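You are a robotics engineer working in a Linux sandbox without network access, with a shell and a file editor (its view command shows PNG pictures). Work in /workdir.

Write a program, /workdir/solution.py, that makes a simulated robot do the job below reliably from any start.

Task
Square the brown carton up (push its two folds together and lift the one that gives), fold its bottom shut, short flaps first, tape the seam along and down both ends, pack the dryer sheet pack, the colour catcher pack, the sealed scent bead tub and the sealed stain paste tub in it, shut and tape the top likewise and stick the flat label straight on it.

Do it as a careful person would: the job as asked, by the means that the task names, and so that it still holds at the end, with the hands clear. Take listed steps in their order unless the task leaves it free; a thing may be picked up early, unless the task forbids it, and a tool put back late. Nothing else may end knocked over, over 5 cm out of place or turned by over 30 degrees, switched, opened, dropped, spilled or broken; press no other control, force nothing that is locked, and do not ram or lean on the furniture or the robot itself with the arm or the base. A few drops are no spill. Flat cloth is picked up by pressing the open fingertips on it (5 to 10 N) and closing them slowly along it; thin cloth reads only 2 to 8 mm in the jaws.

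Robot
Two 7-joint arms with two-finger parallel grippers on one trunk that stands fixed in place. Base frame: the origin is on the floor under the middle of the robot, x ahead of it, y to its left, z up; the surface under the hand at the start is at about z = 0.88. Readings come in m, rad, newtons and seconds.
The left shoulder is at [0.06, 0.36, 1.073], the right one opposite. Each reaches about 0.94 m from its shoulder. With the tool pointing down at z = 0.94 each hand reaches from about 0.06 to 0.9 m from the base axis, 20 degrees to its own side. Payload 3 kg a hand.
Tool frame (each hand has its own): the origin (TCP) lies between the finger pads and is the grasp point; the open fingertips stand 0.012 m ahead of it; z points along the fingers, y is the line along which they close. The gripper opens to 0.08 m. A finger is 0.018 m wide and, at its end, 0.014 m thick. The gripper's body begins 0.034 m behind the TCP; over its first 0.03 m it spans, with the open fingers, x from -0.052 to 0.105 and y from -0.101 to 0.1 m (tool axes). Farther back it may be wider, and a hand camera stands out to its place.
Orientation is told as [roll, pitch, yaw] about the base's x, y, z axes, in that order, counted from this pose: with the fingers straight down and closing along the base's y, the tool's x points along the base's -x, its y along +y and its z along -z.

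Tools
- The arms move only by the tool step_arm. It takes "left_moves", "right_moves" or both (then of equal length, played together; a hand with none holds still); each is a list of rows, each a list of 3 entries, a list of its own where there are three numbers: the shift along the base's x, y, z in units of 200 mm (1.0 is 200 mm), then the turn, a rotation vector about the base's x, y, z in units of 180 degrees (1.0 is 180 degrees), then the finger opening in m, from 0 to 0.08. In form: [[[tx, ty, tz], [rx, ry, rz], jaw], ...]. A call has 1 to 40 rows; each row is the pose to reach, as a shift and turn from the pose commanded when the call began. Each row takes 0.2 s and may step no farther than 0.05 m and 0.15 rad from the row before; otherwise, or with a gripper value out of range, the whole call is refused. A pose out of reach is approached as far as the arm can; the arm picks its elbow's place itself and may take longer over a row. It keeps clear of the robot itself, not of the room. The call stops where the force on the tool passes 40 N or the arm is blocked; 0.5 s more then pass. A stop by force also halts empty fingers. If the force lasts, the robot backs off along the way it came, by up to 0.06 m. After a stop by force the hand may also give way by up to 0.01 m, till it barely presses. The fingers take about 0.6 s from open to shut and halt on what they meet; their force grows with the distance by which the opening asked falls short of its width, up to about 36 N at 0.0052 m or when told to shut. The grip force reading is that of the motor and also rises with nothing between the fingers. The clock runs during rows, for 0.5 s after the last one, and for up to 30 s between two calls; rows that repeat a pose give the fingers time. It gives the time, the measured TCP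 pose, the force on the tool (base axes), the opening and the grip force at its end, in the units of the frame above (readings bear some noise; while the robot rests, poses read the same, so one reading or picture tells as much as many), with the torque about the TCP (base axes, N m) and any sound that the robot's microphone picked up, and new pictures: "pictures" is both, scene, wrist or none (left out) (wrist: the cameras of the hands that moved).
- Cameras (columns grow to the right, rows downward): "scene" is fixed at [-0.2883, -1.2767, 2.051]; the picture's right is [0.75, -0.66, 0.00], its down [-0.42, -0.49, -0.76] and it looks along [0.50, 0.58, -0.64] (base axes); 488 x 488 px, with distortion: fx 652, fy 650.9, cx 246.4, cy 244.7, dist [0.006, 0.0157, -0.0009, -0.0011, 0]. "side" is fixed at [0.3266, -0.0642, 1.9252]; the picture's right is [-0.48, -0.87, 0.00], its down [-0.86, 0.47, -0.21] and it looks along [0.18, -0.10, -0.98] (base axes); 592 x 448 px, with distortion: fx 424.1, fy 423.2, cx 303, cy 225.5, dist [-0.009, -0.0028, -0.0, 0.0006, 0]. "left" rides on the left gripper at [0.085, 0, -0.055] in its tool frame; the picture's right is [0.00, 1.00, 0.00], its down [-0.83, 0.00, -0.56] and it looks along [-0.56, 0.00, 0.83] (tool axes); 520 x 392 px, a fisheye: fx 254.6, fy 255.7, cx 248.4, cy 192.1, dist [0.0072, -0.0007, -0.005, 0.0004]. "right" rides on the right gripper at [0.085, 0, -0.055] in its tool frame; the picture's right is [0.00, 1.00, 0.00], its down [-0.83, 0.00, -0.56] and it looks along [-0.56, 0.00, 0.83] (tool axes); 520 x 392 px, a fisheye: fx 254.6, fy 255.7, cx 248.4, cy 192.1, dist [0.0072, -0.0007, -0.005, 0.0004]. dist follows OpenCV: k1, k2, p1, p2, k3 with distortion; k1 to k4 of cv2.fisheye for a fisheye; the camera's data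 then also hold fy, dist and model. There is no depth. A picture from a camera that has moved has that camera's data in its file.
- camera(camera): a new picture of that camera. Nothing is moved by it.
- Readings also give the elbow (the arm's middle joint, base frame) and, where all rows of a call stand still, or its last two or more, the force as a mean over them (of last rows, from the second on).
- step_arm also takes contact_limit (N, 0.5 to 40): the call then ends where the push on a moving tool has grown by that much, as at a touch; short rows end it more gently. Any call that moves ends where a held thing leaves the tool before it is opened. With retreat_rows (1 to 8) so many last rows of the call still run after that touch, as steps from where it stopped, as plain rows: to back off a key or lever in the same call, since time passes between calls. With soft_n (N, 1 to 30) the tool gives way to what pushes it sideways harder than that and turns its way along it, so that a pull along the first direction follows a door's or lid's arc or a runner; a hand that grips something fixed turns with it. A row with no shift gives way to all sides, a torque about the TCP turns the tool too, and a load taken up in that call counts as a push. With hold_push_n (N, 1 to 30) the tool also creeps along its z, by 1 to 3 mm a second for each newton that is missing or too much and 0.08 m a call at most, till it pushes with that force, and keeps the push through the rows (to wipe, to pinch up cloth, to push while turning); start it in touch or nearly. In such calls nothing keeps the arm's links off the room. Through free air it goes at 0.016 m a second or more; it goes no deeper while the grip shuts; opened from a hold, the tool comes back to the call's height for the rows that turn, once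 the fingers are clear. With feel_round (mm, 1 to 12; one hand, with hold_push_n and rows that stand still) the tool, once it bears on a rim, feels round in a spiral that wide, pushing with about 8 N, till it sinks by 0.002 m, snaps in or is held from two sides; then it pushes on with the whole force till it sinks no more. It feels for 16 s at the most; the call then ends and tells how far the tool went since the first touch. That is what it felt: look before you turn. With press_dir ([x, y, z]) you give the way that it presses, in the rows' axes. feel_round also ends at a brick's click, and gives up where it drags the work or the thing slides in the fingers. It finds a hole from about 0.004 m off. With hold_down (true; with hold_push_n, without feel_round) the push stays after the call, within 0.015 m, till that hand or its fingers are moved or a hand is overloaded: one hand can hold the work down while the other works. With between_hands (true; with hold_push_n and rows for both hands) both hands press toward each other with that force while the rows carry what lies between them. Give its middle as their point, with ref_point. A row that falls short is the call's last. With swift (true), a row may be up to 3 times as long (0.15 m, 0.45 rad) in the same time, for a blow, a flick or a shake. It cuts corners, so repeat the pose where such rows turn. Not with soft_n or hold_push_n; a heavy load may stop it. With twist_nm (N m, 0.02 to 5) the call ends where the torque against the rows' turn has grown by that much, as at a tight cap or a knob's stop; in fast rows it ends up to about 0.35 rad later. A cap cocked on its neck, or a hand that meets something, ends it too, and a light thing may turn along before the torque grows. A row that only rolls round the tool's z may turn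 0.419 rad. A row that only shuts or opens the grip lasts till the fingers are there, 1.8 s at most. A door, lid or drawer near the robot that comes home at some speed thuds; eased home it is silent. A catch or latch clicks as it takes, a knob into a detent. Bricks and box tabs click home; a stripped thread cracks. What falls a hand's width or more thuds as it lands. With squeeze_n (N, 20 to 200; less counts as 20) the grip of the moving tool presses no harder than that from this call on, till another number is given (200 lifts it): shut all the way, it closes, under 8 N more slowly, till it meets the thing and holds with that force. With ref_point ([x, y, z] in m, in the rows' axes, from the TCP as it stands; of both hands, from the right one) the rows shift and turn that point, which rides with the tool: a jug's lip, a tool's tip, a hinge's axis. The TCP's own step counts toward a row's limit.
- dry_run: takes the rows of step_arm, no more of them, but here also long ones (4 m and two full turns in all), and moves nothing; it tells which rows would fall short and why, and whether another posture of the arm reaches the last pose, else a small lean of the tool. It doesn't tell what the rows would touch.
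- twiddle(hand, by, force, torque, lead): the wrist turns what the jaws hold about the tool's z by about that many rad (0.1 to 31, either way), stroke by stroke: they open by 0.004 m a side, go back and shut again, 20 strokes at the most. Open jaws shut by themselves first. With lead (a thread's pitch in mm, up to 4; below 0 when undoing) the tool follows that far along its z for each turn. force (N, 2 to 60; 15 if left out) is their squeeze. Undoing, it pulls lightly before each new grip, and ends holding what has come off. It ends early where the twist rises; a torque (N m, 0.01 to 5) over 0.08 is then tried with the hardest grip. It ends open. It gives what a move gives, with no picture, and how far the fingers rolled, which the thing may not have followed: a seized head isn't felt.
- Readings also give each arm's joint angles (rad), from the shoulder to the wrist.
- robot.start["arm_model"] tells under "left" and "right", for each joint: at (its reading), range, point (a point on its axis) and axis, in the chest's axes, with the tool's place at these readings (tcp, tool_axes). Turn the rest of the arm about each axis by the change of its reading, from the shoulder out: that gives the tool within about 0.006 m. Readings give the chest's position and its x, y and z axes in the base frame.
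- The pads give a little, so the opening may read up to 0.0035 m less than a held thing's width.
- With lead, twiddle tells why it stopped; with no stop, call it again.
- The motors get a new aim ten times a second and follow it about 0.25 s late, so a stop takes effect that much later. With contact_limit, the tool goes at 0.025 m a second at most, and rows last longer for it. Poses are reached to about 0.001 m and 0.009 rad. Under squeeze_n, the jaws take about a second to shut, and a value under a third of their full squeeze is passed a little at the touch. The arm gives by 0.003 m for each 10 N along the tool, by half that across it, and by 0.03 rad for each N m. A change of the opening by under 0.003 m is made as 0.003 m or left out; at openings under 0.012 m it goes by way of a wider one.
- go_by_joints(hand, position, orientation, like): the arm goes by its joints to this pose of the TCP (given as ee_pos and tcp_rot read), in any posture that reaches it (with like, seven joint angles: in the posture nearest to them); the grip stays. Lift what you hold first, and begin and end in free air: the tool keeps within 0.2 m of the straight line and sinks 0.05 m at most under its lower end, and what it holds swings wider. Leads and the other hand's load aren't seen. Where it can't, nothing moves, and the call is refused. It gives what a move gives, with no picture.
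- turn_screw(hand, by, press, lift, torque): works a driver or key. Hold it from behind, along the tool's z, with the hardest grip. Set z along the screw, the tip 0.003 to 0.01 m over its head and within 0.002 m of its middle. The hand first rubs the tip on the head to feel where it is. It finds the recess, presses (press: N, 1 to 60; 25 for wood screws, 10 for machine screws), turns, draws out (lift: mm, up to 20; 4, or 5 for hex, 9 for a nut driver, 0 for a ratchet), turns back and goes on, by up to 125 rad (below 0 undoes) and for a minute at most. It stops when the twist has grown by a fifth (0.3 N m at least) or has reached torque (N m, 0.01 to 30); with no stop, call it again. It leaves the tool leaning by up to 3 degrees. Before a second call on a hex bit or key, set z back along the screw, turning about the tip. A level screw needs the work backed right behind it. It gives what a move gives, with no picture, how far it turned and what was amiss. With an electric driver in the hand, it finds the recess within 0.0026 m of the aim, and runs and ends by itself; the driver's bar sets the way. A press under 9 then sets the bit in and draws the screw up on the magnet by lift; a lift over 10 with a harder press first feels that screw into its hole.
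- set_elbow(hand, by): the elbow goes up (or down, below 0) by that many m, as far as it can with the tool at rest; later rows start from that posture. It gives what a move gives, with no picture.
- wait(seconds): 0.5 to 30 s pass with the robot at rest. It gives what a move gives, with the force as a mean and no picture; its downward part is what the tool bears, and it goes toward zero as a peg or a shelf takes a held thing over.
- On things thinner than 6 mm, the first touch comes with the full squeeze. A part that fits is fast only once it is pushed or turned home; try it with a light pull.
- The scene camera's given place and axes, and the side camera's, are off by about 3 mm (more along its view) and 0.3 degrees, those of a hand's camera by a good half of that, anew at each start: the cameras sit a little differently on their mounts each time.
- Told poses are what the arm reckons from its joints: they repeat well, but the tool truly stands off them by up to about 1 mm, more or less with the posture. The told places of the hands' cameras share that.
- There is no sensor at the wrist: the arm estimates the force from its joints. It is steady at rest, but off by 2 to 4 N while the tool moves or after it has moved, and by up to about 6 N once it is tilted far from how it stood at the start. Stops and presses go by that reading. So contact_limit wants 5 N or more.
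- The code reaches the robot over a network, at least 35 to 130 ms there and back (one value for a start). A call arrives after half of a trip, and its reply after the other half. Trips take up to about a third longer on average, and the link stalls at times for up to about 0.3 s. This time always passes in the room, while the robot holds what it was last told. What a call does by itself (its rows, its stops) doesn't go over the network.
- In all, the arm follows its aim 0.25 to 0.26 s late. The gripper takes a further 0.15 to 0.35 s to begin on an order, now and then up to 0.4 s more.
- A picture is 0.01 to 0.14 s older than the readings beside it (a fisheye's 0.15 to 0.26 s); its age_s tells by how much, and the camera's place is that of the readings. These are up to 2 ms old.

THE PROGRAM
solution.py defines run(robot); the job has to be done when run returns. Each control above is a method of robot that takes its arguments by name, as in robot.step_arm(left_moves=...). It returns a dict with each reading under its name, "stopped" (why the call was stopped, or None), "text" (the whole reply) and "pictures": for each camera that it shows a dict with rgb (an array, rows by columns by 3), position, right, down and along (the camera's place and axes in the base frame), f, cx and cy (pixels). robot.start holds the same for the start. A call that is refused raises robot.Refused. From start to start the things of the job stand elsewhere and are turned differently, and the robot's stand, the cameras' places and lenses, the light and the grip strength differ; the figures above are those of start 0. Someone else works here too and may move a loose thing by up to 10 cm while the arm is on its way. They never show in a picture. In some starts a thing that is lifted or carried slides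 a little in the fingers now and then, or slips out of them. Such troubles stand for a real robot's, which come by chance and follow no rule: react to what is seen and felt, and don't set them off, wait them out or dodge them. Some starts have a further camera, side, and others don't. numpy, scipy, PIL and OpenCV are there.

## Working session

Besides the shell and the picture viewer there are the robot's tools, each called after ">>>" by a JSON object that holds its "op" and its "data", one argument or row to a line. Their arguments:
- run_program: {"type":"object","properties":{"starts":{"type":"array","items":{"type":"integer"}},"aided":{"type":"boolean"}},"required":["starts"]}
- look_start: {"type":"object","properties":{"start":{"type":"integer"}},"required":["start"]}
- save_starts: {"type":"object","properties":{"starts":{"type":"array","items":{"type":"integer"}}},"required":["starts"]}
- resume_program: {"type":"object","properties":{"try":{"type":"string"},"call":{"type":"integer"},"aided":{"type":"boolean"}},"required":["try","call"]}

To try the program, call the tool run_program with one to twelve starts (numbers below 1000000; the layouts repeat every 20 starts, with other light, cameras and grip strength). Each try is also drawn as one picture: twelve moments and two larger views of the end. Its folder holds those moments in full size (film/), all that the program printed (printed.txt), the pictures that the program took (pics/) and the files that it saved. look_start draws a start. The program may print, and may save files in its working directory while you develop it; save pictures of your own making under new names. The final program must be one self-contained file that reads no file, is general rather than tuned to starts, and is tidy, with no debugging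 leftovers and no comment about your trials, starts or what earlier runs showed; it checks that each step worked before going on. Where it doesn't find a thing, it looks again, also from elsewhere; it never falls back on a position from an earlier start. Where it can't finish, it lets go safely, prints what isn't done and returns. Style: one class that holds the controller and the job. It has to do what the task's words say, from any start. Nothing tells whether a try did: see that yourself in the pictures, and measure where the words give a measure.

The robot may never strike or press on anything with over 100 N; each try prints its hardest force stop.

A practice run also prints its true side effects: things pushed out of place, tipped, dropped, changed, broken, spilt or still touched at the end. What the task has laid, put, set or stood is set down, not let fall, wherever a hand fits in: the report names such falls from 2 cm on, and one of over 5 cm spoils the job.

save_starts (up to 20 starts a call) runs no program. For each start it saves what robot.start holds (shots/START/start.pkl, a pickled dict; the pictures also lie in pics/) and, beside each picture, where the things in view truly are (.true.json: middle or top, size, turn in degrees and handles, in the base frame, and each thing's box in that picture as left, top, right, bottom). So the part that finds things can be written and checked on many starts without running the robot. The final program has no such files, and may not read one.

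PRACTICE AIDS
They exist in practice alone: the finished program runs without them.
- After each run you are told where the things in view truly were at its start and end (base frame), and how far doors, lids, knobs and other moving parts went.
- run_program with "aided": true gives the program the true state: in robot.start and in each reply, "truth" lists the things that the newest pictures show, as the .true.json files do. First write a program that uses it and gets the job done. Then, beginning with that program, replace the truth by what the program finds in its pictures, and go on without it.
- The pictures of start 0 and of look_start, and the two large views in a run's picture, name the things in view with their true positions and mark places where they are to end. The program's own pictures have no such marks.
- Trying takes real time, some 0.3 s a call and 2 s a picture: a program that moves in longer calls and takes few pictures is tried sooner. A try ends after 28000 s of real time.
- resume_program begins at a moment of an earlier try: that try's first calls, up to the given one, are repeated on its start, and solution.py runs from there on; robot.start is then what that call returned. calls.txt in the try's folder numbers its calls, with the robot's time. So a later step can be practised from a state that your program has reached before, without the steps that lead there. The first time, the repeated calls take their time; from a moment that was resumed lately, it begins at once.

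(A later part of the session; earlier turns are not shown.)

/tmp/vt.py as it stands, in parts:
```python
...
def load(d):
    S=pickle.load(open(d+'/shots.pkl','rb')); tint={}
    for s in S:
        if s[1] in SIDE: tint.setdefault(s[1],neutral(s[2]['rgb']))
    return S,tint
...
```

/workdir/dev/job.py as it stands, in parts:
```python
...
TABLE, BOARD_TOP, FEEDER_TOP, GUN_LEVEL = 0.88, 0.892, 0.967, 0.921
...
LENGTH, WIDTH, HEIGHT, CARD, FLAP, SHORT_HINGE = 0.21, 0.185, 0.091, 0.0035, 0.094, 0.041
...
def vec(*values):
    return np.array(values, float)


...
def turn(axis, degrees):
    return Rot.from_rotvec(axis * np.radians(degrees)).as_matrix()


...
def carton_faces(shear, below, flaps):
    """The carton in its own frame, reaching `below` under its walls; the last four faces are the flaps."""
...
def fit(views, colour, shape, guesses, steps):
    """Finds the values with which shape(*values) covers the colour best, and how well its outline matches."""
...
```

```bash
cd /workdir; sed -n 660,1000p dev/job.py
```

```text
    def spread_pose(self, hand, angle, lever=0.07, up=0.0, under=False):
        """The fingertips on or under a short flap that leans outward by `angle`."""
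        s = SIDE[hand]
        R = turn(X, s * 52) @ tool(-s * Y, Z)
        point = vec(0, s * (LENGTH / 2 + lever * sin(angle)), SHORT_HINGE + lever * cos(angle) + up)
        return self.at_carton(point - R @ (TIP_EDGE + under * (0.018 + CARD) * X), R)

    def spread_flaps(self):
        """Bends the short top flaps outward, so that a hand has room to set the goods down inside."""
        def poses(angles, **options):
            return [[self.spread_pose(hand, angle, **options) for hand in BOTH] for angle in angles]

        self.find_carton("open")
        self.both(poses([-25], up=0.06) + poses([-25]))
        self.centre[1] = self.spot[1] - 0.025       # the empty carton follows the hands, away from the goods
        self.both(poses((-10, 0, 15, 30, 45, *range(60, 121, 10))), speed=0.05)
        self.now = self.robot.wait(seconds=10)
        self.both(poses((100, 80, 60, 40)), speed=0.08)
        self.both(poses([40], up=0.08))
        self.stand_back()
        self.find_carton("spread")

    def raise_flaps(self):
        def poses(angles, lever=0.072, up=0.0):
            return [[self.spread_pose(hand, angle, lever, up, under=True) for hand in BOTH] for angle in angles]

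        self.find_carton("spread")
        self.both(poses([90], 0.105, 0.17) + poses([90], 0.105))
        self.both(poses((*range(90, 29, -10), 15, 0, -10, -18)), speed=0.04)
        self.now = self.robot.wait(seconds=5)
        self.both(poses((0, 20, 40)), speed=0.06)
        self.both(poses([40], up=0.1))
        self.stand_back()
        self.relax()
        self.find_carton("open")

    # ---- taping

    def on_lid(self, across, along, up):
        return self.centre + turn(Z, self.yaw) @ vec(across, along, HEIGHT / 2 + CARD / 2 + up)

    def gun_pose(self, along, up, lean):
        """The right hand's pose with the gun's roller on the line of the seam."""
        axes = turn(Z, self.yaw) @ turn(X, -lean) @ np.column_stack([-Z, -Y, -X])
        return self.on_lid(0, along, up) - axes @ ROLLER, axes @ self.GUN_HOLD

    def hold_pose(self, up):
        """The left hand with one fingertip on each long flap."""
        R = turn(Z, 5) @ turn(X, 44) @ tool(-Y, Z)
        return self.on_lid(0, 0.035, up) - R @ TIP_EDGE, R, 0.08

    def take_gun(self):
        self.places.setdefault("tape gun", vec(self.spot[0], self.spot[1] - 0.36, 0))
        self.go(right=(self.spot + vec(-0.02, -0.35, 0.26), turn(Y, 10) @ DOWN))
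        origin, axes = self.find("tape gun", "right")
        self.go(right=(origin + 0.13 * Z, axes @ self.GUN_HOLD))
        p, _, _ = self.pick("right", "tape gun", (np.zeros(3), self.GUN_HOLD, HANDLE), (0.085, 0.04), squeeze=200)
        self.go(right=(p + 0.04 * Z,), speed=0.04)
        self.go(right=(p + 0.25 * Z,))

    def present_end(self, yaw):
        """Turns the end that is to be taped toward the right hand's reach."""
        self.slide(self.spot + vec(np.clip(0.53 - self.spot[0], 0.0, 0.03), 0.015, 0), yaw)

    def press_roller(self, along):
        """Lowers the roller from just over the lid until it presses on it. Returns its height."""
        hanging = self.now["right_wrist_force"][2]
        for up in np.arange(0.011, 0, -0.001):
            self.go(right=self.gun_pose(along, up, -10), speed=0.02)
            if self.now["right_wrist_force"][2] - hanging > 9:
                return up
        raise RuntimeError("the roller does not meet the lid")

    def tape_end(self, covered):
        """Rolls tape up the far end wall and along the seam to past its middle; it is then to reach `covered`."""
        self.find_carton("ajar", "shut")
        self.take_gun()
        self.go(left=self.hold_pose(0.08))
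        self.go(left=self.hold_pose(0.006), speed=0.05)
        self.go(left=self.hold_pose(-0.01), speed=0.015)
        if not self.sight_carton(["shut"], ("left",)):
            raise RuntimeError("the flaps do not lie shut")
        beside = self.gun_pose(-0.17, 0.02, -5)
        halfway = (beside[0] + self.aim["right"][0]) / 2 + 0.03 * Z, turn(Z, 55) @ tool(X - Z, Y + Z / 2)
        self.way_back[1].insert(0, halfway)
        self.go(right=[halfway, beside])
        for along in (-0.113, -0.109, -0.105):
            self.go(right=self.gun_pose(-0.135, -0.056, -35))
            self.go(right=[self.gun_pose(along, up, -35) for up in (-0.056, -0.002)], speed=0.03)
            if "rip" in self.now["text"]:
                break
            self.go(right=self.gun_pose(-0.135, -0.002, -35))
        else:
            raise RuntimeError("the tape does not take on the wall")
        corner = (-0.119, 0.004, -35), (-0.116, 0.012, -35), (-0.108, 0.015, -30), (-0.097, 0.015, -10)
        self.go(right=[self.gun_pose(*at) for at in corner], speed=0.03)
        up = self.press_roller(-0.097)
        self.go(right=self.gun_pose(-0.045, up, -10), speed=0.03)
        self.go(left=[self.hold_pose(0.04), self.rest_pose("left")])
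        self.go(right=self.gun_pose(0.035, up, -10), speed=0.05)
        self.go(right=[self.gun_pose(0.02, 0.13, -5), self.gun_pose(-0.17, 0.06, -5)], speed=0.15)
        self.put_back()
        self.stand_back()
        self.find_carton("shut")
        seam = np.array([self.on_lid(0, along, 0) for along in np.arange(-0.095, covered, 0.005)])
        taped = np.zeros(len(seam), bool)
        for view in self.look(BOTH):
            pixels = project(view, seam[None]).astype(np.float32)
            taped |= cv2.remap(evidence(view, "tape"), pixels, None, cv2.INTER_LINEAR)[0] > 0
        if taped.mean() < 0.93:
            raise RuntimeError("the tape has gaps")

    # ---- packing

    def in_carton(self, x, y):
        return np.all(np.abs((vec(x, y, 0) - self.centre) @ turn(Z, self.yaw))[:2] < (WIDTH / 2, LENGTH / 2))

    def floor(self, x, y):
        label, axes = self.frame("label", *self.places["label"])
        on_board = np.all(np.abs((vec(x, y, 0) - label) @ axes + 0.075 * X)[:2] < vec(*BOARD) / 2)
        return TABLE + 2 * CARD if self.in_carton(x, y) else BOARD_TOP if on_board else TABLE

    def obstacles(self, name, give=0):
        """The top faces of what stands round one of the goods, with the spread flaps pressed down by `give`."""
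        if name not in GOODS:
            return []
        (label, axes), yaw = self.frame("label", *self.places["label"]), self.places["label"][2]
        return [rectangle(label, yaw, LABEL), rectangle(label + 0.026 * axes[:, 0], yaw, FEEDER),
                *(self.centre + carton_faces(0, self.below, self.flaps - vec(0, give, 0, give))[-4:] @ turn(Z, self.yaw).T),
                *(self.layers(other, *self.places[other])[-1][1][0] for other in GOODS
                  if other != name and other in self.places)]

    def choose_grasp(self, name, hand):
        """The plainest grasp that has room, its yaw, and whether it will do for setting the thing into the carton."""
        (width, length, height), inward = GOODS[name], -SIDE[hand]
        if width == length:
            options = [((-0.008 * Z, turn(Z, yaw) @ DOWN, width), yaw, True)
                       for yaw in inward * vec(60, 45, 75, 30, 90, 15, 105, 0, 120, -15, -30)]
        else:
            options = [((vec(0, y, 0.045 - height), turn(Z, 90 * inward) @ DOWN, width), 90 * inward, y == 0)
                       for y in (0, 0.014, -0.014, 0.026, -0.026)]
            options += [((vec(x, 0, -0.005), turn(Y, -lean) @ DOWN, length), 0, False)
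                        for x, lean in ((0, 0), (0, 20), (-0.005, 20), (-0.01, 20))]
        origin, axes = self.frame(name, *self.places[name])
        points = np.vstack([face.mean(0) + scale * (outlines([face])[0] - face.mean(0))
                            for face in self.obstacles(name, give=14) for scale in (1, 0.75, 0.5, 0.25)])

        def room(option):
            offset, R, held = option[0]
            local = ((points - origin) @ axes - offset) @ R
            gaps = [np.column_stack([np.abs(local - front)[:, :2] - vec(*size[:2]) / 2, local[:, 2] - front[2]])
                    for front, size in hand_boxes(min(0.08, held + 0.022))]
            return min(0.003, np.linalg.norm(np.maximum(gaps, 0), axis=2).min())

        best = max(options, key=room)
        if room(best) == 0:
            raise RuntimeError(f"there is no room for the fingers round the {name}")
        return best

    def pack_one(self, name, home):
        """Sets one of the goods into its slot, or, if it can only be held askew, first back to its free `home`."""
        slot = SLOTS[name]
        goal = self.centre + turn(Z, self.yaw) @ vec(*slot, 0)
        hand, other = sorted(BOTH, key=lambda hand: max(np.hypot(p[0] - 0.06, p[1] - 0.36 * SIDE[hand])
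                                                       for p in (self.places[name], goal)))
        aside = vec(0.4, self.spot[1] + (0.72 if other == "left" else -0.3), TABLE + 0.32)
        self.go(**{other: (aside, DOWN), hand: (None, DOWN, 0.08)})
        high = TABLE + 0.2
        self.move(hand, (vec(*self.places[name][:2], high + 0.02), turn(Z, -60 * SIDE[hand]) @ DOWN))
        self.find(name, hand)
        grasp, yaw, direct = self.choose_grasp(name, hand)
        offset, R, width = grasp
        p, _, jaw = self.pick(hand, name, grasp, (0.11, 0.045, 0.024), squeeze=20)
        if not direct:
            origin, axes = self.frame(name, *home)
            free = origin + axes @ offset
            self.move(hand, (vec(*p[:2], free[2] + 0.005),), (free + 0.005 * Z, axes @ R), (free + 0.001 * Z,), speed=0.03)
            self.move(hand, (None, None, jaw), hold=2)
            self.way_back = None
            self.move(hand, (free - 0.04 * axes @ R[:, 2],), (vec(*free[:2], high),))
            return
        is_tub = slot[0] < 0
        final = self.yaw - 180 * SIDE[hand] * is_tub
        leaning = turn(Z, self.yaw) @ turn(X, 8 * np.sign(slot[1])) @ turn(Y, 5 * is_tub) @ turn(Z, 180 * is_tub) @ DOWN
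        goal[2] = TABLE + max(2 * CARD + GOODS[name][2] + offset[2] + 0.004, 0.05)
        inward = turn(Z, self.yaw) @ vec(-0.01 * np.sign(slot[0]), 0, 0)
        above = vec(*goal[:2], high) + inward, turn(Z, final) @ DOWN
        between = vec(*(p + goal)[:2] / 2, high), turn(Z, (yaw + final) / 2) @ DOWN
        self.move(hand, (p + 0.04 * Z,), speed=0.04)
        self.move(hand, (vec(*p[:2], high),), between, above)
        self.way_back[1].insert(0, between)
        self.move(hand, (goal + inward + 0.08 * Z, leaning), (goal + 0.055 * Z,))
        self.move(hand, (goal,), hold=1, contact_limit=12)
        if self.measured(hand)[0][2] > goal[2] + 0.01:
            raise RuntimeError(f"the {name} does not go down into the carton")
        self.move(hand, (None, None, width + 0.012), hold=2)
        self.way_back = None
        self.move(hand, (goal + 0.03 * Z,), above, squeeze_n=200)
        self.places[name] = vec(*goal[:2], 0 if is_tub else self.yaw + 90)
        self.find(name, hand)
        self.move(hand, (between[0] + 0.05 * Z, between[1], 0.08))

    def pack(self):
        self.find_carton("spread")
        self.go(left=(self.spot + vec(-0.01, 0.34, 0.26), turn(Y, 5) @ DOWN))
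        for name in GOODS:
            self.places.setdefault(name, self.places["label"] - 0.14 * X)
            self.find(name, "left", reach=0.16)
        homes = dict(self.places)
        for name in 6 * list(GOODS):
            if not self.in_carton(*self.places[name][:2]):
                try:
                    self.pack_one(name, homes[name])
                except RuntimeError as trouble:
                    print(f"Trying again: {trouble}.")
                    self.let_go()
        self.go(*((vec(*self.aim[hand][0][:2], TABLE + 0.28), DOWN) for hand in BOTH))
        self.stand_back()
        self.relax()
        self.find_carton("spread")
        for name in GOODS:
            self.find(name, *BOTH, reach=0.04)
            if not self.in_carton(*self.places[name][:2]):
                raise RuntimeError(f"the {name} is not in the carton")

    # ---- labelling

    def take_label(self):
        """Pinches the label's free edge and peels it off the feeder. Returns the tool's axes in the label's frame."""
        R = turn(Y, 35) @ tool(X, Y)
        self.swing("left", self.spot + vec(0.04, 0.34, 0.24), R, (0.4, 0.1, 0.2, 2.3, -1.6, 0.55, 0.4))
        origin, axes = self.find("label", "left")
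        p = origin + axes @ vec(0.004 - LABEL[0] / 2, 0, 0.013)
        self.go(left=[(p + vec(-0.05, 0, 0.03), axes @ R, 0.04), (p + vec(-0.03, 0, -0.004),)])
        self.go(left=(p - 0.004 * Z,), speed=0.03)
        self.go(left=[(p, None, 0.015), (p, None, 0.015), (p, None, 0.0)], hold=3, squeeze_n=200)
        self.go(left=(p + vec(-0.002, 0, 0.05),), speed=0.03)
        self.go(left=(p + 0.15 * Z,), speed=0.08)
        return R

    def stick_label(self):
        """Lays the label on one long flap, hanging end first, and presses it down from that end on."""
        def at(along, up):
            return self.on_lid(0.045, along, up)

        self.find_carton("shut")
        R = turn(Z, self.yaw - 90) @ self.take_label()
        presser = turn(Z, self.yaw) @ turn(X, 20) @ tool(-Z, -Y)
        self.go(right=[(None, turn(Z, 45) @ DOWN), (self.on_lid(-0.06, -0.11, 0.13), turn(Z, -15) @ presser)])
        self.go(left=[(at(0.021, 0.13), R), (at(0.021, 0.095),)], hold=3)
        self.go(left=[(at(*way),) for way in ((0.021, 0.075), (0.035, 0.055), (0.043, 0.04), (0.047, 0.025))], speed=0.04)
        self.go(right=[(at(-0.075, 0.06), presser, 0.04), (at(-0.045, 0.03),)])
        self.go(right=(at(-0.045, 0.011),), speed=0.02, hold=3)
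        self.go(left=(at(0.047, 0.027), R, 0.012), hold=3)
        self.go(left=[(at(0.057, 0.031),), (at(0.078, 0.036),)], speed=0.02)
        self.go(left=(at(0.2, 0.15),))
        for along in np.linspace(-0.026, 0.05, 5):
            self.go(right=[(self.aim["right"][0] + 0.011 * Z,), (at(along, 0.022),), (at(along, 0.011),)], speed=0.03, hold=3)
        self.go(right=[(self.aim["right"][0] + 0.05 * Z,), (at(-0.06, 0.16), presser, 0.08)])

    def check_label(self):
        def shape(across, along, yaw):
            return [(1, [rectangle(self.on_lid(across, along, 0), self.yaw + 90 + yaw, LABEL)])]

        def sighted():
            (_, _, yaw), match = fit(self.look(["right"]), "not card", shape, [(0.045, 0, 0)], (0.002, 0.002, 2))
            return match > GOOD_MATCH and abs(yaw) < 6

        self.seek("straight label", ["right"], sighted)

    # ---- the job

    def let_go(self):
        """Lifts the hands clear and puts back what one of them still carries."""
        if self.way_back and "left the tool" in self.now["text"]:
            self.way_back = None
        carrier = self.way_back and self.way_back[0]
        self.go(**{hand: (None, None, 0.0 if hand == carrier else min(0.08, self.now[hand + "_gripper_width"] + 0.016))
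                   for hand in BOTH}, hold=2)
        self.go(*((vec(*p[:2], max(p[2] + 0.02, TABLE + 0.22)),) for p, _ in self.aim.values()), speed=0.1)
        if carrier:
            self.put_back()

    def attempt(self, step):
        for _ in range(3):
            try:
                step()
                return True
            except (RuntimeError, self.robot.Refused) as trouble:
                print(f"Trouble: {trouble}.")
            try:
                self.let_go()
                self.go(*((vec(*p[:2], max(p[2], TABLE + 0.34)), None, 0.08) for p, _ in self.aim.values()))
                self.relax()
            except (RuntimeError, self.robot.Refused) as trouble:
                print(f"The hands do not come clear: {trouble}.")
                break
        return False

    def steps(self):
        def taping(side):
            return [(f"turn one end of the {side} to the gun", lambda: self.present_end(42)),
                    (f"tape that end of the {side}", lambda: self.tape_end(covered=0.015)),
                    (f"turn the other end of the {side} to the gun", lambda: self.present_end(42 - 180)),
                    (f"tape the rest of the {side}", lambda: self.tape_end(covered=0.096))]

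        return [("find the work place", self.survey),
                ("square the carton up", self.square_up),
                ("stand it bottom up", self.stand_up),
                ("fold its bottom shut", self.fold_flaps),
                *taping("bottom"),
                ("set it straight", lambda: self.slide(self.spot, 0)),
                ("turn it upright", self.turn_upright),
                ("spread its short flaps", self.spread_flaps),
                ("pack the goods", self.pack),
                ("raise the short flaps", self.raise_flaps),
                ("fold its top shut", self.fold_flaps),
                *taping("top"),
                ("turn it for the label", lambda: self.slide(self.within_reach() + 0.015 * Y, 80)),
                ("stick the label on", self.stick_label),
                ("check the label", self.check_label)]

    def run(self):
        for hand in BOTH:
            self.calibrate(hand)
        steps = self.steps()
        while steps and self.attempt(steps[0][1]):
            steps.pop(0)
        print("Not done: " + "; ".join(text for text, _ in steps) + "." if steps else "Done.")


def run(robot):
    Packer(robot).run()
```

```bash
cd /workdir; cat mk.py; ls dev; cat dev/harness.py 2>/dev/null | head -220
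```

```text
import sys,glob,pickle,textwrap,os,re
code=sys.argv[1]
if os.path.exists(code): code=open(code).read()
state=b''
if len(sys.argv)>2:
    d=sorted(glob.glob(f'runs/{sys.argv[2]}*'))[-1]
    state=pickle.dumps(pickle.load(open(d+'/states.pkl','rb'))[int(sys.argv[3])])
job=open('dev/job.py').read().split('\ndef run(robot):')[0]
open('solution.py','w').write(job+'\nSTATE = %r\nFIRST = %d\n'%(state,int(sys.argv[3]) if state else 0)+open('dev/harness.py').read()+'\n\ndef script(c):\n'+textwrap.indent(code,'    ')+'\n')
compile(open('solution.py').read(),'solution.py','exec')
base.py
e1.py
e10.py
e2.py
e3.py
e4.py
e5.py
e6.py
e7.py
e8.py
e9.py
harness.py
harness_064.py
job.py
job_056.py
job_063.py
job_064.py
job_070.py
mockfind.py
vision.py


import pickle, copy, traceback, time
LOG, FITS, SHOTS, STATES, TRUTH = [], [], [], {}, {}
np.set_printoptions(precision=4, suppress=True, linewidth=200)
TRACE = open("trace.txt", "w")
COUNT = [FIRST]


def trace(*a):
    print("[%d]" % COUNT[0], *a, file=TRACE, flush=True)


def where():
    f = [f for f in traceback.extract_stack() if hasattr(Packer, f.name) and f.name not in ("play", "go", "both", "move", "swing", "run", "attempt", "look", "seek", "sight", "sight_carton", "sight_lying", "find", "find_carton")]
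    return "/".join("%s:%d" % (x.name, x.lineno) for x in f[-2:])


def keep(o):
    STATES[COUNT[0]] = copy.deepcopy({a: v for a, v in o.__dict__.items() if a not in ("robot", "now")})


plain_fit = fit


def fit(views, colour, shape, guesses, steps):
    t = time.process_time()
    best, match = plain_fit(views, colour, shape, guesses, steps)
    FITS.append((COUNT[0], list(range(len(SHOTS) - len(views), len(SHOTS))), [{k: v[k] for k in ("position", "cast", "clear") if k in v} for v in views], colour, shape(*best), best, match))
    trace("FIT#%d" % (len(FITS) - 1), where(), colour, best, "match %.2f" % match, "%.1fs" % (time.process_time() - t))
    return best, match


class Spy:
    def __init__(self, robot, owner):
        self._r, self._o = robot, owner
        self.start, self.Refused = robot.start, robot.Refused

    def __getattr__(self, name):
        def call(**k):
            o = self._o
            keep(o)
            r = getattr(self._r, name)(**k)
            COUNT[0] += 1
            LOG.append((name, k, {a: v for a, v in r.items() if a not in ("pictures", "truth")}))
            extra = [l for l in r["text"].split("\n") if not l.startswith(("left_", "right_", "chest", "clock", "truth", "left joints", "right joints", "stops so far", "hardest press"))]
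            if name == "camera":
                T = {t["name"]: t for t in r.get("truth", [])}
                TRUTH.update(T)
                SHOTS.append(("%d %s" % (COUNT[0], where().split("/")[0]), k["camera"], r["pictures"][k["camera"]], T, {h: o.measured(h) for h in SIDE}))
            else:
                trace(where(), "t=%.0f" % r["clock"], *["%s F%s w%.1f" % (h[0], np.round(r[h + "_wrist_force"]).astype(int).tolist(), 1000 * r[h + "_gripper_width"]) for h in SIDE if h + "_moves" in k or k.get("hand") == h or name == "wait"], " | ".join(extra)[:330])
            return r
        return call


class Dev(Packer):
    tries = 3

    def __init__(self, robot):
        TRUTH.update({t["name"]: t for t in robot.start.get("truth", [])})
        Packer.__init__(self, Spy(robot, self))
        if STATE:
            self.__dict__.update(pickle.loads(STATE))

    def snap(self, cam="scene"):
        return self.robot.camera(camera=cam)

    def sight(self, name, views, reach=0.12):
        ok = Packer.sight(self, name, views, reach)
        t = [t for shot in SHOTS[-len(views):] for k, t in shot[3].items() if k.endswith({"flat carton": "brown carton", "label": "flat label"}.get(name, name))]
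        if t and ok:
            t = t[0]
            c, yaw = vec(*t["centre"]), t["yaw"]
            if name == "flat carton":
                c, yaw = c + 0.0925 * turn(Z, yaw) @ X, yaw + 90
            if name == "tape gun":
                c = c - turn(Z, yaw) @ vec(0.0455, 0.0175, 0)
            if "pack" in name or name == "label":
                yaw += 90
            trace("   ERR", name, np.round(1000 * (self.places[name] - c)[:2], 1), "%.1f" % ((self.places[name][2] - yaw + 90) % 180 - 90), "tilt", t["tilt"], "z", t["centre"][2])
        return ok

    def joints(self, form="%.0f"):
        return " ".join(("%s=" + form) % ("".join(w[0] if w != "bottom" else "B" for w in k.split()[2:]), t["now"]) for k, t in sorted(TRUTH.items()) if "now" in t and "carton " in k and abs(t["now"]) > 0.5)

    def note(self, tag="", cams=("scene",)):
        TRUTH.clear()
        for cam in cams:
            self.snap(cam)
        b = TRUTH.get("brown carton", {})
        trace("NOTE", tag, b.get("centre"), b.get("yaw"), b.get("tilt"), self.joints("%.1f"), "F", *[np.round(self.now[h + "_wrist_force"]).astype(int) for h in SIDE],
              "err", *[np.round(1000 * (self.measured(h)[0] - self.aim[h][0])).astype(int) for h in SIDE])

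    def gun(self, tag=""):
        t = {t["name"]: t for t in self.snap("right").get("truth", [])}.get("red tape gun")
        p, R = self.measured("right")
        G = R @ self.GUN_HOLD.T
        trace("GUN", tag, t and np.round(1000 * (t["centre"] - p) @ G, 1), t and (t["yaw"], t["tilt"]), "F", np.round(vec(*self.now["right_wrist_force"]) @ turn(Z, self.yaw), 1), "T", np.round(vec(*self.now["right_torque"]) @ G, 2), TRUTH.get("brown carton", {}).get("centre"))

    def sight_carton(self, states, hands):
        TRUTH.clear()
        ok = Packer.sight_carton(self, states, hands)
        b = TRUTH.get("brown carton")
        if b:
            c = vec(*b["centre"]) + turn(Z, b["yaw"]) @ Y * (WIDTH + CARD) / 2 * np.sign(b["centre"][2] - 0.97)
            trace("   ERR carton", ok, np.round(1000 * (self.centre - c), 1), "%.1f" % ((self.yaw - b["yaw"]) % 180 - 90), "tilt", b["tilt"], self.joints())
        return ok

    def sight_lying(self):
        TRUTH.clear()
        ok = Packer.sight_lying(self)
        b = TRUTH.get("brown carton")
        if b:
            trace("   ERR lying", ok, np.round(1000 * (self.centre - b["centre"])[:2], 1), "yaw", b["yaw"], self.joints())
        return ok

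    def let_go(self):
        trace("LET GO", traceback.format_exc(limit=0).strip())
        self.snap()
        if self.tries == 1:
            raise SystemExit
        Packer.let_go(self)

    def part(self, first, last=99):
        if not self.cast:
            for hand in BOTH:
                self.calibrate(hand)
        for k, (text, step) in list(enumerate(self.steps()))[first:last + 1]:
            trace("STEP", k, text)
            keep(self)
            if not self.attempt(step):
                print("Not done:", k, text)
                return
        print("Done.")


def run(robot):
    c = Dev(robot)
    try:
        script(c)
    except SystemExit:
        pass
    finally:
        keep(c)
        for name, what in (("shots", SHOTS), ("log", LOG), ("states", STATES), ("fits", FITS)):
            pickle.dump(what, open(name + ".pkl", "wb"))
```

```bash
cd /workdir; ls runs | tail -15
```

```text
064_start12
064_start13
064_start2
064_start3
064_start4
064_start5
064_start6
064_start7
064_start8
065_start6
066_start6
067_start6
068_start6
069_start6
070_start6
```

```bash
cd /workdir; grep -n "ERR carton" -B1 runs/070_start6/trace.txt | grep -v "^--" | cut -c1-220 | tail -40; sed -n '/STEP 19/,$p' runs/070_start6/trace.txt | cut -c1-200
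```

```text
2-[139] FIT#0 tape_end:735 card [ 0.5302 -0.1556 42.      2.25   98.     86.     84.875  90.    ] match 0.70 0.6s
3:[139]    ERR carton True [ 0.1 -0.3  0.5] -1.0 tilt 90 bBf=90 bw=90 fBf=90 lBf=90 lw=90 rBf=90 rw=90
21-[154] FIT#4 tape_end:740 card [ 0.5292 -0.1544 42.5     0.     90.     90.     90.     90.    ] match 0.75 0.1s
22:[154]    ERR carton True [-0.9 -0.1  0.5] -0.5 tilt 90 bBf=90 bw=90 fBf=90 ftf=2 lBf=90 lw=90 rBf=90 rw=90
39-[172] FIT#5 tape_end:763 card [ 0.5302 -0.1559 42.5     1.3125 88.75   90.     85.     90.    ] match 0.70 0.6s
40:[172]    ERR carton True [ 0.1 -0.6  0.5] -0.5 tilt 90 bBf=90 bw=90 fBf=90 lBf=90 lw=90 rBf=90 rw=90
52-[183] FIT#7 slide:607 card [ 0.5035 -0.1684  1.      1.     87.     90.     87.125  90.    ] match 0.67 0.4s
53:[183]    ERR carton True [ 0.7 -1.4  0.5] 1.0 tilt 90 bBf=90 fBf=90 lBf=90 lw=90 rBf=90 rw=90
68-[197] FIT#9 turn_upright:585 card [ 0.4997 -0.1704  0.     -0.1875  2.25   -2.     -1.125   0.25  ] match 0.69 0.4s
69:[197]    ERR carton True [ 1.5 -0.4  0.2] 0.0 tilt 90 btf=1 lw=90 rw=90
78-[205] FIT#11 spread_flaps:680 card [  0.4992  -0.1944   0.       0.25     2.625  -73.      -1.875  -69.875 ] match 0.68 0.4s
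79:[205]    ERR carton True [1.  0.6 0.2] 0.0 tilt 90 btf=1 ltf=-74 lw=90 rtf=-74 rw=90
192-[290] FIT#37 pack:879 card [  0.4992  -0.1939  -0.5      0.5      2.5    -72.5     -1.25   -72.5   ] match 0.69 0.4s
193:[290]    ERR carton True [1.  1.1 0.2] -0.5 tilt 90 btf=1 ltf=-74 lw=90 rtf=-74 rw=90
213-[301] FIT#43 raise_flaps:694 card [ 0.4992 -0.1939 -0.5     1.5     2.75    0.     -1.5     1.5   ] match 0.70 0.4s
214:[301]    ERR carton True [2.  1.8 0.2] 0.5 tilt 90 btf=1 ltf=1 lw=90 rtf=-1 rw=90
229-[315] FIT#45 fold_flaps:658 card [ 0.5032 -0.1956  1.3     0.125  49.5    85.     44.5    85.    ] match 0.64 0.5s
230:[315]    ERR carton True [-0.   0.7  0.2] 0.3 tilt 90 btf=49 ftf=45 ltf=87 lw=90 rtf=88 rw=90
242-[326] FIT#47 present_end:722/slide:607 card [ 0.532  -0.1556 42.      3.5    51.75   89.     49.     85.    ] match 0.74 0.6s
243:[326]    ERR carton True [0.9 1.3 0.2] 0.0 tilt 90 btf=51 bw=90 ftf=50 ltf=88 rtf=88 rw=90
263-[341] FIT#52 tape_end:740 card [ 0.5302 -0.1561 42.5     0.     90.     90.     90.     90.    ] match 0.75 0.1s
264:[341]    ERR carton True [-0.8  0.8  0.2] 0.5 tilt 90 bBf=90 btf=90 bw=90 fBf=90 ftf=90 lBf=90 ltf=90 rBf=90 rtf=90 rw=90
281-[359] FIT#53 tape_end:763 card [ 0.532  -0.1561 41.5     3.     85.25   90.     87.     90.    ] match 0.75 0.4s
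282:[359]    ERR carton True [0.9 0.8 0.2] -0.5 tilt 90 btf=90 bw=90 ftf=90 ltf=90 rtf=90 rw=90
296-[372] FIT#55 present_end:722/slide:607 card [ 0.5347 -0.1534 39.25    2.25   88.25   90.     88.375  90.    ] match 0.76 0.7s
297:[372]    ERR carton True [1.  1.9 0.2] 0.2 tilt 90 btf=90 bw=90 ftf=90 ltf=90 lw=90 rtf=90
317-[387] FIT#60 tape_end:740 card [ 0.534  -0.1554 39.125   0.     90.     90.     90.     90.    ] match 0.75 0.1s
318:[387]    ERR carton True [ 0.2 -0.1  0.2] 0.1 tilt 90 bBf=90 btf=90 bw=90 fBf=90 ftf=90 lBf=90 ltf=90 lw=90 rBf=90 rtf=90
335-[405] FIT#61 tape_end:763 card [ 0.536  -0.1554 39.      2.5625 84.     90.     85.625  90.    ] match 0.74 0.4s
336:[405]    ERR carton True [ 2.2 -0.1  0.2] 0.0 tilt 90 btf=90 bw=90 ftf=90 ltf=90 lw=90 rtf=90
348-[416] FIT#63 slide:607 card [ 0.5027 -0.1554 78.875   2.125  83.     90.     82.75   90.    ] match 0.70 0.6s
349:[416]    ERR carton True [2.5 0.7 0.2] -2.1 tilt 90 btf=90 bw=90 ftf=90 ltf=90 lw=90 rtf=90
[416] STEP 19 stick the label on
[416] FIT#64 stick_label:905 card [ 0.5027 -0.1554 78.875   2.125  82.625  90.     82.75   90.    ] match 0.70 0.4s
[417] stick_label:906/take_label:890 t=947 l F[1, 0, 0] w79.7 
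[418] FIT#65 stick_label:906/take_label:891 not dark [ 0.6405  0.1709 -0.625 ] match 0.56 0.6s
[418]    ERR label [0.5 0.9] -0.6 tilt 0 z 0.967
[419] stick_label:906/take_label:893 t=950 l F[0, 1, -1] w39.7 
[420] stick_label:906/take_label:894 t=951 l F[0, 1, 1] w39.7 
[421] stick_label:906/take_label:895 t=953 l F[-2, 1, 13] w0.6 
[422] stick_label:906/take_label:896 t=956 l F[1, 1, 1] w0.3 
[423] stick_label:906/take_label:897 t=958 l F[0, 2, 0] w0.3 
[424] stick_label:908 t=965 r F[0, -2, 2] w80.0 
[425] stick_label:909 t=968 l F[0, 0, 1] w0.3 
[426] stick_label:910 t=971 l F[2, 0, 10] w0.3 
[427] stick_label:911 t=973 r F[1, 0, 2] w40.0 
[428] stick_label:912 t=975 r F[-3, -1, 13] w39.7 
[429] stick_label:913 t=977 l F[-2, 1, 4] w12.4 
[430] stick_label:914 t=979 l F[0, 0, 1] w12.4 
[431] stick_label:915 t=981 l F[0, 1, -1] w12.4 
[432] stick_label:917 t=984 r F[-3, -1, 14] w39.7 
[433] stick_label:917 t=986 r F[-2, -2, 12] w39.7 
[434] stick_label:917 t=989 r F[-3, 0, 13] w40.0 
[435] stick_label:917 t=992 r F[-2, -3, 13] w39.7 
[436] stick_label:917 t=995 r F[-3, -3, 12] w39.4 
[437] stick_label:918 t=997 r F[1, -1, 2] w80.0 
[437] STEP 20 check the label
[438] FIT#66 check_label:928 not card [ 0.0465 -0.0055 -1.125 ] match 0.59 0.1s
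```

```bash
cd /workdir; cat > /tmp/y1.py <<'EOF'
import sys,pickle,numpy as np
sys.path.insert(0,'dev')
from job import *
np.set_printoptions(precision=4,suppress=True,linewidth=200)
for run in ('065_start6','068_start6','070_start6'):
    S=pickle.load(open(f'runs/{run}/shots.pkl','rb')); F=pickle.load(open(f'runs/{run}/fits.pkl','rb'))
    last=None
    for i,(n,idx,vs,col,lay,best,match) in enumerate(F):
        if col!='card' or len(best)!=8 or n==last: continue
        last=n
        views=[dict(S[k][2],**v) for k,v in zip(idx,vs)]
        T={}
        for k in idx: T.update(S[k][3])
        b=T.get('brown carton')
        if not b: continue
        level=lay[0][1][0][0][2]-SHORT_HINGE
        below=level-TABLE-HEIGHT/2
        c = vec(*b["centre"]) + turn(Z, b["yaw"]) @ Y * (WIDTH + CARD) / 2 * np.sign(b["centre"][2] - 0.97)
        def shape(x,y,yaw,shear,*flaps): return [(1, vec(x, y, level) + carton_faces(shear, below, flaps) @ turn(Z, yaw).T)]
        out=[]
        shut=best[4]>70
        g=best.copy(); g[3]=0
        if shut: g[4:]=90
        r,m=fit(views,'card',shape,[g],(0.008,0.008,4,0)+((0,)*4 if shut else (4,)*4))
        e=lambda r: "%s %.1f"%(np.round(1000*(r[:2]-c[:2]),1),(r[2]-b['yaw'])%180-90)
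        print(run[:3],i,n,len(views),'yaw %.0f'%best[2],'free',e(best),'sh %.1f'%best[3],'m%.2f'%match,'| fixed',e(r),'m%.2f'%m, b['yaw'])
EOF
python3 /tmp/y1.py
```

```text
065 8 50 2 yaw 3 free [ 2.3 -5.1] 0.2 sh -3.3 m0.68 | fixed [ 1.8 -4.1] 0.8 m0.66 -87.0
065 9 52 2 yaw 3 free [ 1.3 -5.1] 0.2 sh -3.0 m0.68 | fixed [ 1.3 -3.8] 0.8 m0.66 -87.0
068 0 2 2 yaw 3 free [ 1.3 -4.1] 0.2 sh -2.7 m0.68 | fixed [ 1.1 -4.1] 0.8 m0.66 -87.0
068 1 16 2 yaw 2 free [-0.3 -0.8] 0.5 sh 0.0 m0.68 | fixed [-0.3 -0.8] 0.5 m0.68 -89.0
068 2 18 2 yaw 2 free [0.7 1.2] 0.5 sh 0.2 m0.68 | fixed [0.7 1.5] 0.5 m0.68 -89.0
068 3 29 2 yaw 40 free [ 0.6 -0.2] -0.8 sh 1.5 m0.67 | fixed [ 0.6 -0.5] -0.8 m0.67 -49.0
068 4 31 2 yaw 41 free [ 0.6 -0.2] 0.2 sh 1.8 m0.67 | fixed [ 2.6 -0.2] -0.8 m0.66 -49.0
068 8 46 1 yaw 40 free [ 0.1 -0.2] -0.5 sh 0.0 m0.76 | fixed [ 0.1 -0.2] -0.5 m0.76 -49.0
068 9 60 2 yaw 40 free [ 1.6 -1.2] -0.5 sh 1.6 m0.70 | fixed [ 1.6 -0.5] 0.0 m0.69 -49.0
068 10 64 2 yaw 40 free [ 2.1 -1.2] -1.0 sh 2.0 m0.70 | fixed [2.1 0.8] 1.1 m0.68 -49.0
068 11 77 2 yaw 49 free [ 0.5 -2. ] 0.0 sh 2.0 m0.72 | fixed [ 1.3 -1.2] 0.0 m0.70 139.0
068 12 88 2 yaw 42 free [-0.4 -0.3] -1.0 sh 2.5 m0.71 | fixed [0.9 2.2] -0.8 m0.70 133.0
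068 13 90 2 yaw 42 free [-0.4 -0.3] -1.0 sh 2.7 m0.70 | fixed [0.6 0.2] -0.9 m0.69 133.0
068 17 105 1 yaw 42 free [-0.6 -0.1] -0.5 sh 0.0 m0.75 | fixed [-0.6 -0.1] -0.5 m0.75 133.0
068 18 119 2 yaw 42 free [-0.6  0.9] -1.0 sh 2.3 m0.70 | fixed [ 0.6 -0.1] 0.0 m0.68 133.0
070 0 139 2 yaw 42 free [ 0.1 -0.3] -1.0 sh 2.2 m0.70 | fixed [ 48.1 -10.3] 7.0 m-0.00 133.0
070 4 154 1 yaw 42 free [-0.9 -0.1] -0.5 sh 0.0 m0.75 | fixed [-0.9 -0.1] -0.5 m0.75 133.0
070 5 172 2 yaw 42 free [ 0.1 -0.6] -0.5 sh 1.3 m0.70 | fixed [ 0.1 -0.3] -0.5 m0.69 133.0
070 7 183 2 yaw 1 free [ 0.7 -1.4] 1.0 sh 1.0 m0.67 | fixed [ 0.2 -0.1] 0.5 m0.66 90.0
070 9 197 2 yaw 0 free [ 1.5 -0.4] 0.0 sh -0.2 m0.69 | fixed [ 1.5 -0.4] 0.0 m0.69 90.0
070 11 205 2 yaw 0 free [1.  0.6] 0.0 sh 0.2 m0.68 | fixed [1.  1.6] 0.0 m0.68 90.0
070 37 290 2 yaw -0 free [1.  1.1] -0.5 sh 0.5 m0.69 | fixed [1.5 1.1] -0.2 m0.69 90.0
070 43 301 2 yaw -0 free [2.  1.8] 0.5 sh 1.5 m0.70 | fixed [2.  2.3] 0.6 m0.70 89.0
070 45 315 2 yaw 1 free [-0.   0.7] 0.3 sh 0.1 m0.64 | fixed [0.2 0.7] 0.3 m0.64 91.0
070 47 326 2 yaw 42 free [0.9 1.3] 0.0 sh 3.5 m0.74 | fixed [0.7 1.3] 0.0 m0.73 132.0
070 52 341 1 yaw 42 free [-0.8  0.8] 0.5 sh 0.0 m0.75 | fixed [-0.8  0.8] 0.5 m0.75 132.0
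070 53 359 2 yaw 42 free [0.9 0.8] -0.5 sh 3.0 m0.75 | fixed [0.9 0.3] 0.5 m0.73 132.0
070 55 372 2 yaw 39 free [1.  1.9] 0.2 sh 2.2 m0.76 | fixed [2.  1.4] -0.2 m0.74 -51.0
070 60 387 1 yaw 39 free [ 0.2 -0.1] 0.1 sh 0.0 m0.75 | fixed [ 0.2 -0.1] 0.1 m0.75 -51.0
070 61 405 2 yaw 39 free [ 2.2 -0.1] 0.0 sh 2.6 m0.74 | fixed [2.2 0.4] 1.0 m0.72 -51.0
070 63 416 2 yaw 79 free [2.5 0.7] -2.1 sh 2.1 m0.70 | fixed [ 2.5 -0.8] -0.6 m0.70 -9.0
```

```bash
cd /workdir; cat > /tmp/y2.py <<'EOF'
import sys,pickle,numpy as np,glob
for f in sorted(glob.glob('runs/*/log.pkl')):
    try: L=pickle.load(open(f,'rb'))
    except Exception as e: continue
    out=[]
    for e in L:
        try:
            name,k,r=e
        except: continue
        for h in ('left','right'):
            w=r.get(h+'_gripper_width')
            if w is not None and w<0.002 and name!='camera': out.append("%s%.1f/%.0f"%(h[0],1000*w,r.get(h+'_grip_force')))
    if out: print(f[5:16],' '.join(out))
EOF
python3 /tmp/y2.py | tail -12; python3 - <<'EOF'
import pickle
L=pickle.load(open('/workdir/runs/070_start6/log.pkl','rb'))
for e in L[-19:-15]: print(e[0], e[2]['text'][-700:]); print('--')
EOF
```

```text
065_start6/ l0.0/22 l0.0/22 l0.0/22 l0.0/21 l0.0/22 l0.0/22 l0.0/22
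070_start6/ l0.0/22 l0.0/22 l0.0/23 l0.0/22 l0.0/23 l0.0/23 l0.0/23 l0.6/29 l0.3/29 l0.3/29 l0.3/29 l0.3/29 l0.3/29 l0.3/29 l0.3/29
step_arm 
left_wrist_force: [-0.3, 0.9, 1.2]
left_torque: [-0.18, -0.05, 0.24]
left_gripper_width: 0.0397
left_grip_force: 0.0
left_joint angles: [0.384, 0.066, -0.066, 2.347, -2.271, 0.318, 0.913]
left_elbow: [0.1579, 0.3268, 1.3831]
right_ee_pos: [0.4795, -0.4299, 1.2001]
right_tcp_rot: [0.002, 1.082, -1.569]
right_wrist_force: [1.0, 2.0, -0.3]
right_torque: [0.19, -0.16, 0.09]
right_gripper_width: 0.08
right_grip_force: 0.0
right_joint angles: [-0.166, -0.187, -0.384, 2.105, 0.84, 1.817, 0.995]
right_elbow: [0.071, -0.393, 1.3981]
left joints allow a turn about the tool's z of: [4.538, -1.047]
chest position: [-0.0002, -0.0001, 1.073]
chest axes: [[1.0, 0.0, 0.0], [0.0, 1.0, 0.0], [0.0, 0.0, 1.0]]
--
step_arm rque: [-0.07, -0.49, 0.23]
left_gripper_width: 0.0006
left_grip_force: 28.9
left_joint angles: [0.384, 0.044, -0.066, 2.353, -2.265, 0.325, 0.904]
left_elbow: [0.151, 0.329, 1.3849]
right_ee_pos: [0.4792, -0.4299, 1.2002]
right_tcp_rot: [0.002, 1.082, -1.569]
right_wrist_force: [1.2, 1.7, -0.1]
right_mean force: [1.12, 1.85, -0.1]
right_torque: [0.19, -0.19, 0.12]
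right_gripper_width: 0.08
right_grip_force: 0.0
right_joint angles: [-0.166, -0.187, -0.384, 2.105, 0.84, 1.817, 0.995]
right_elbow: [0.071, -0.393, 1.3981]
left joints allow a turn about the tool's z of: [4.538, -1.047]
chest position: [-0.0005, -0.0001, 1.073]
chest axes: [[1.0, 0.0, 0.0003], [0.0, 1.0, 0.0], [-0.0003, 0.0, 1.0]]
--
step_arm _wrist_force: [0.8, 0.6, 0.8]
left_torque: [-0.12, 0.05, 0.23]
left_gripper_width: 0.0003
left_grip_force: 28.9
left_joint angles: [0.367, -0.049, -0.079, 2.365, -2.049, 0.251, 0.654]
left_elbow: [0.1251, 0.342, 1.393]
right_ee_pos: [0.4797, -0.4299, 1.2]
right_tcp_rot: [0.0, 1.082, -1.569]
right_wrist_force: [1.2, 1.8, 0.3]
right_torque: [0.18, -0.2, 0.09]
right_gripper_width: 0.08
right_grip_force: 0.1
right_joint angles: [-0.166, -0.187, -0.384, 2.105, 0.84, 1.817, 0.995]
right_elbow: [0.071, -0.393, 1.3981]
left joints allow a turn about the tool's z of: [4.189, -1.396]
chest position: [-0.0001, -0.0002, 1.073]
chest axes: [[1.0, 0.0, -0.0001], [0.0, 1.0, 0.0001], [0.0001, -0.0001, 1.0]]
--
step_arm eft_wrist_force: [-0.2, 1.5, 0.1]
left_torque: [-0.16, -0.02, 0.22]
left_gripper_width: 0.0003
left_grip_force: 28.9
left_joint angles: [0.349, -0.223, -0.079, 2.396, -1.463, 0.218, 0.031]
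left_elbow: [0.072, 0.363, 1.399]
right_ee_pos: [0.4796, -0.4298, 1.2001]
right_tcp_rot: [0.0, 1.082, -1.569]
right_wrist_force: [0.7, 1.3, -0.1]
right_torque: [0.2, -0.26, 0.02]
right_gripper_width: 0.08
right_grip_force: 0.2
right_joint angles: [-0.166, -0.187, -0.384, 2.105, 0.84, 1.817, 0.995]
right_elbow: [0.071, -0.393, 1.3981]
left joints allow a turn about the tool's z of: [3.665, -1.92]
chest position: [-0.0002, -0.0001, 1.073]
chest axes: [[1.0, 0.0, -0.0001], [0.0, 1.0, 0.0], [0.0001, 0.0, 1.0]]
--
```

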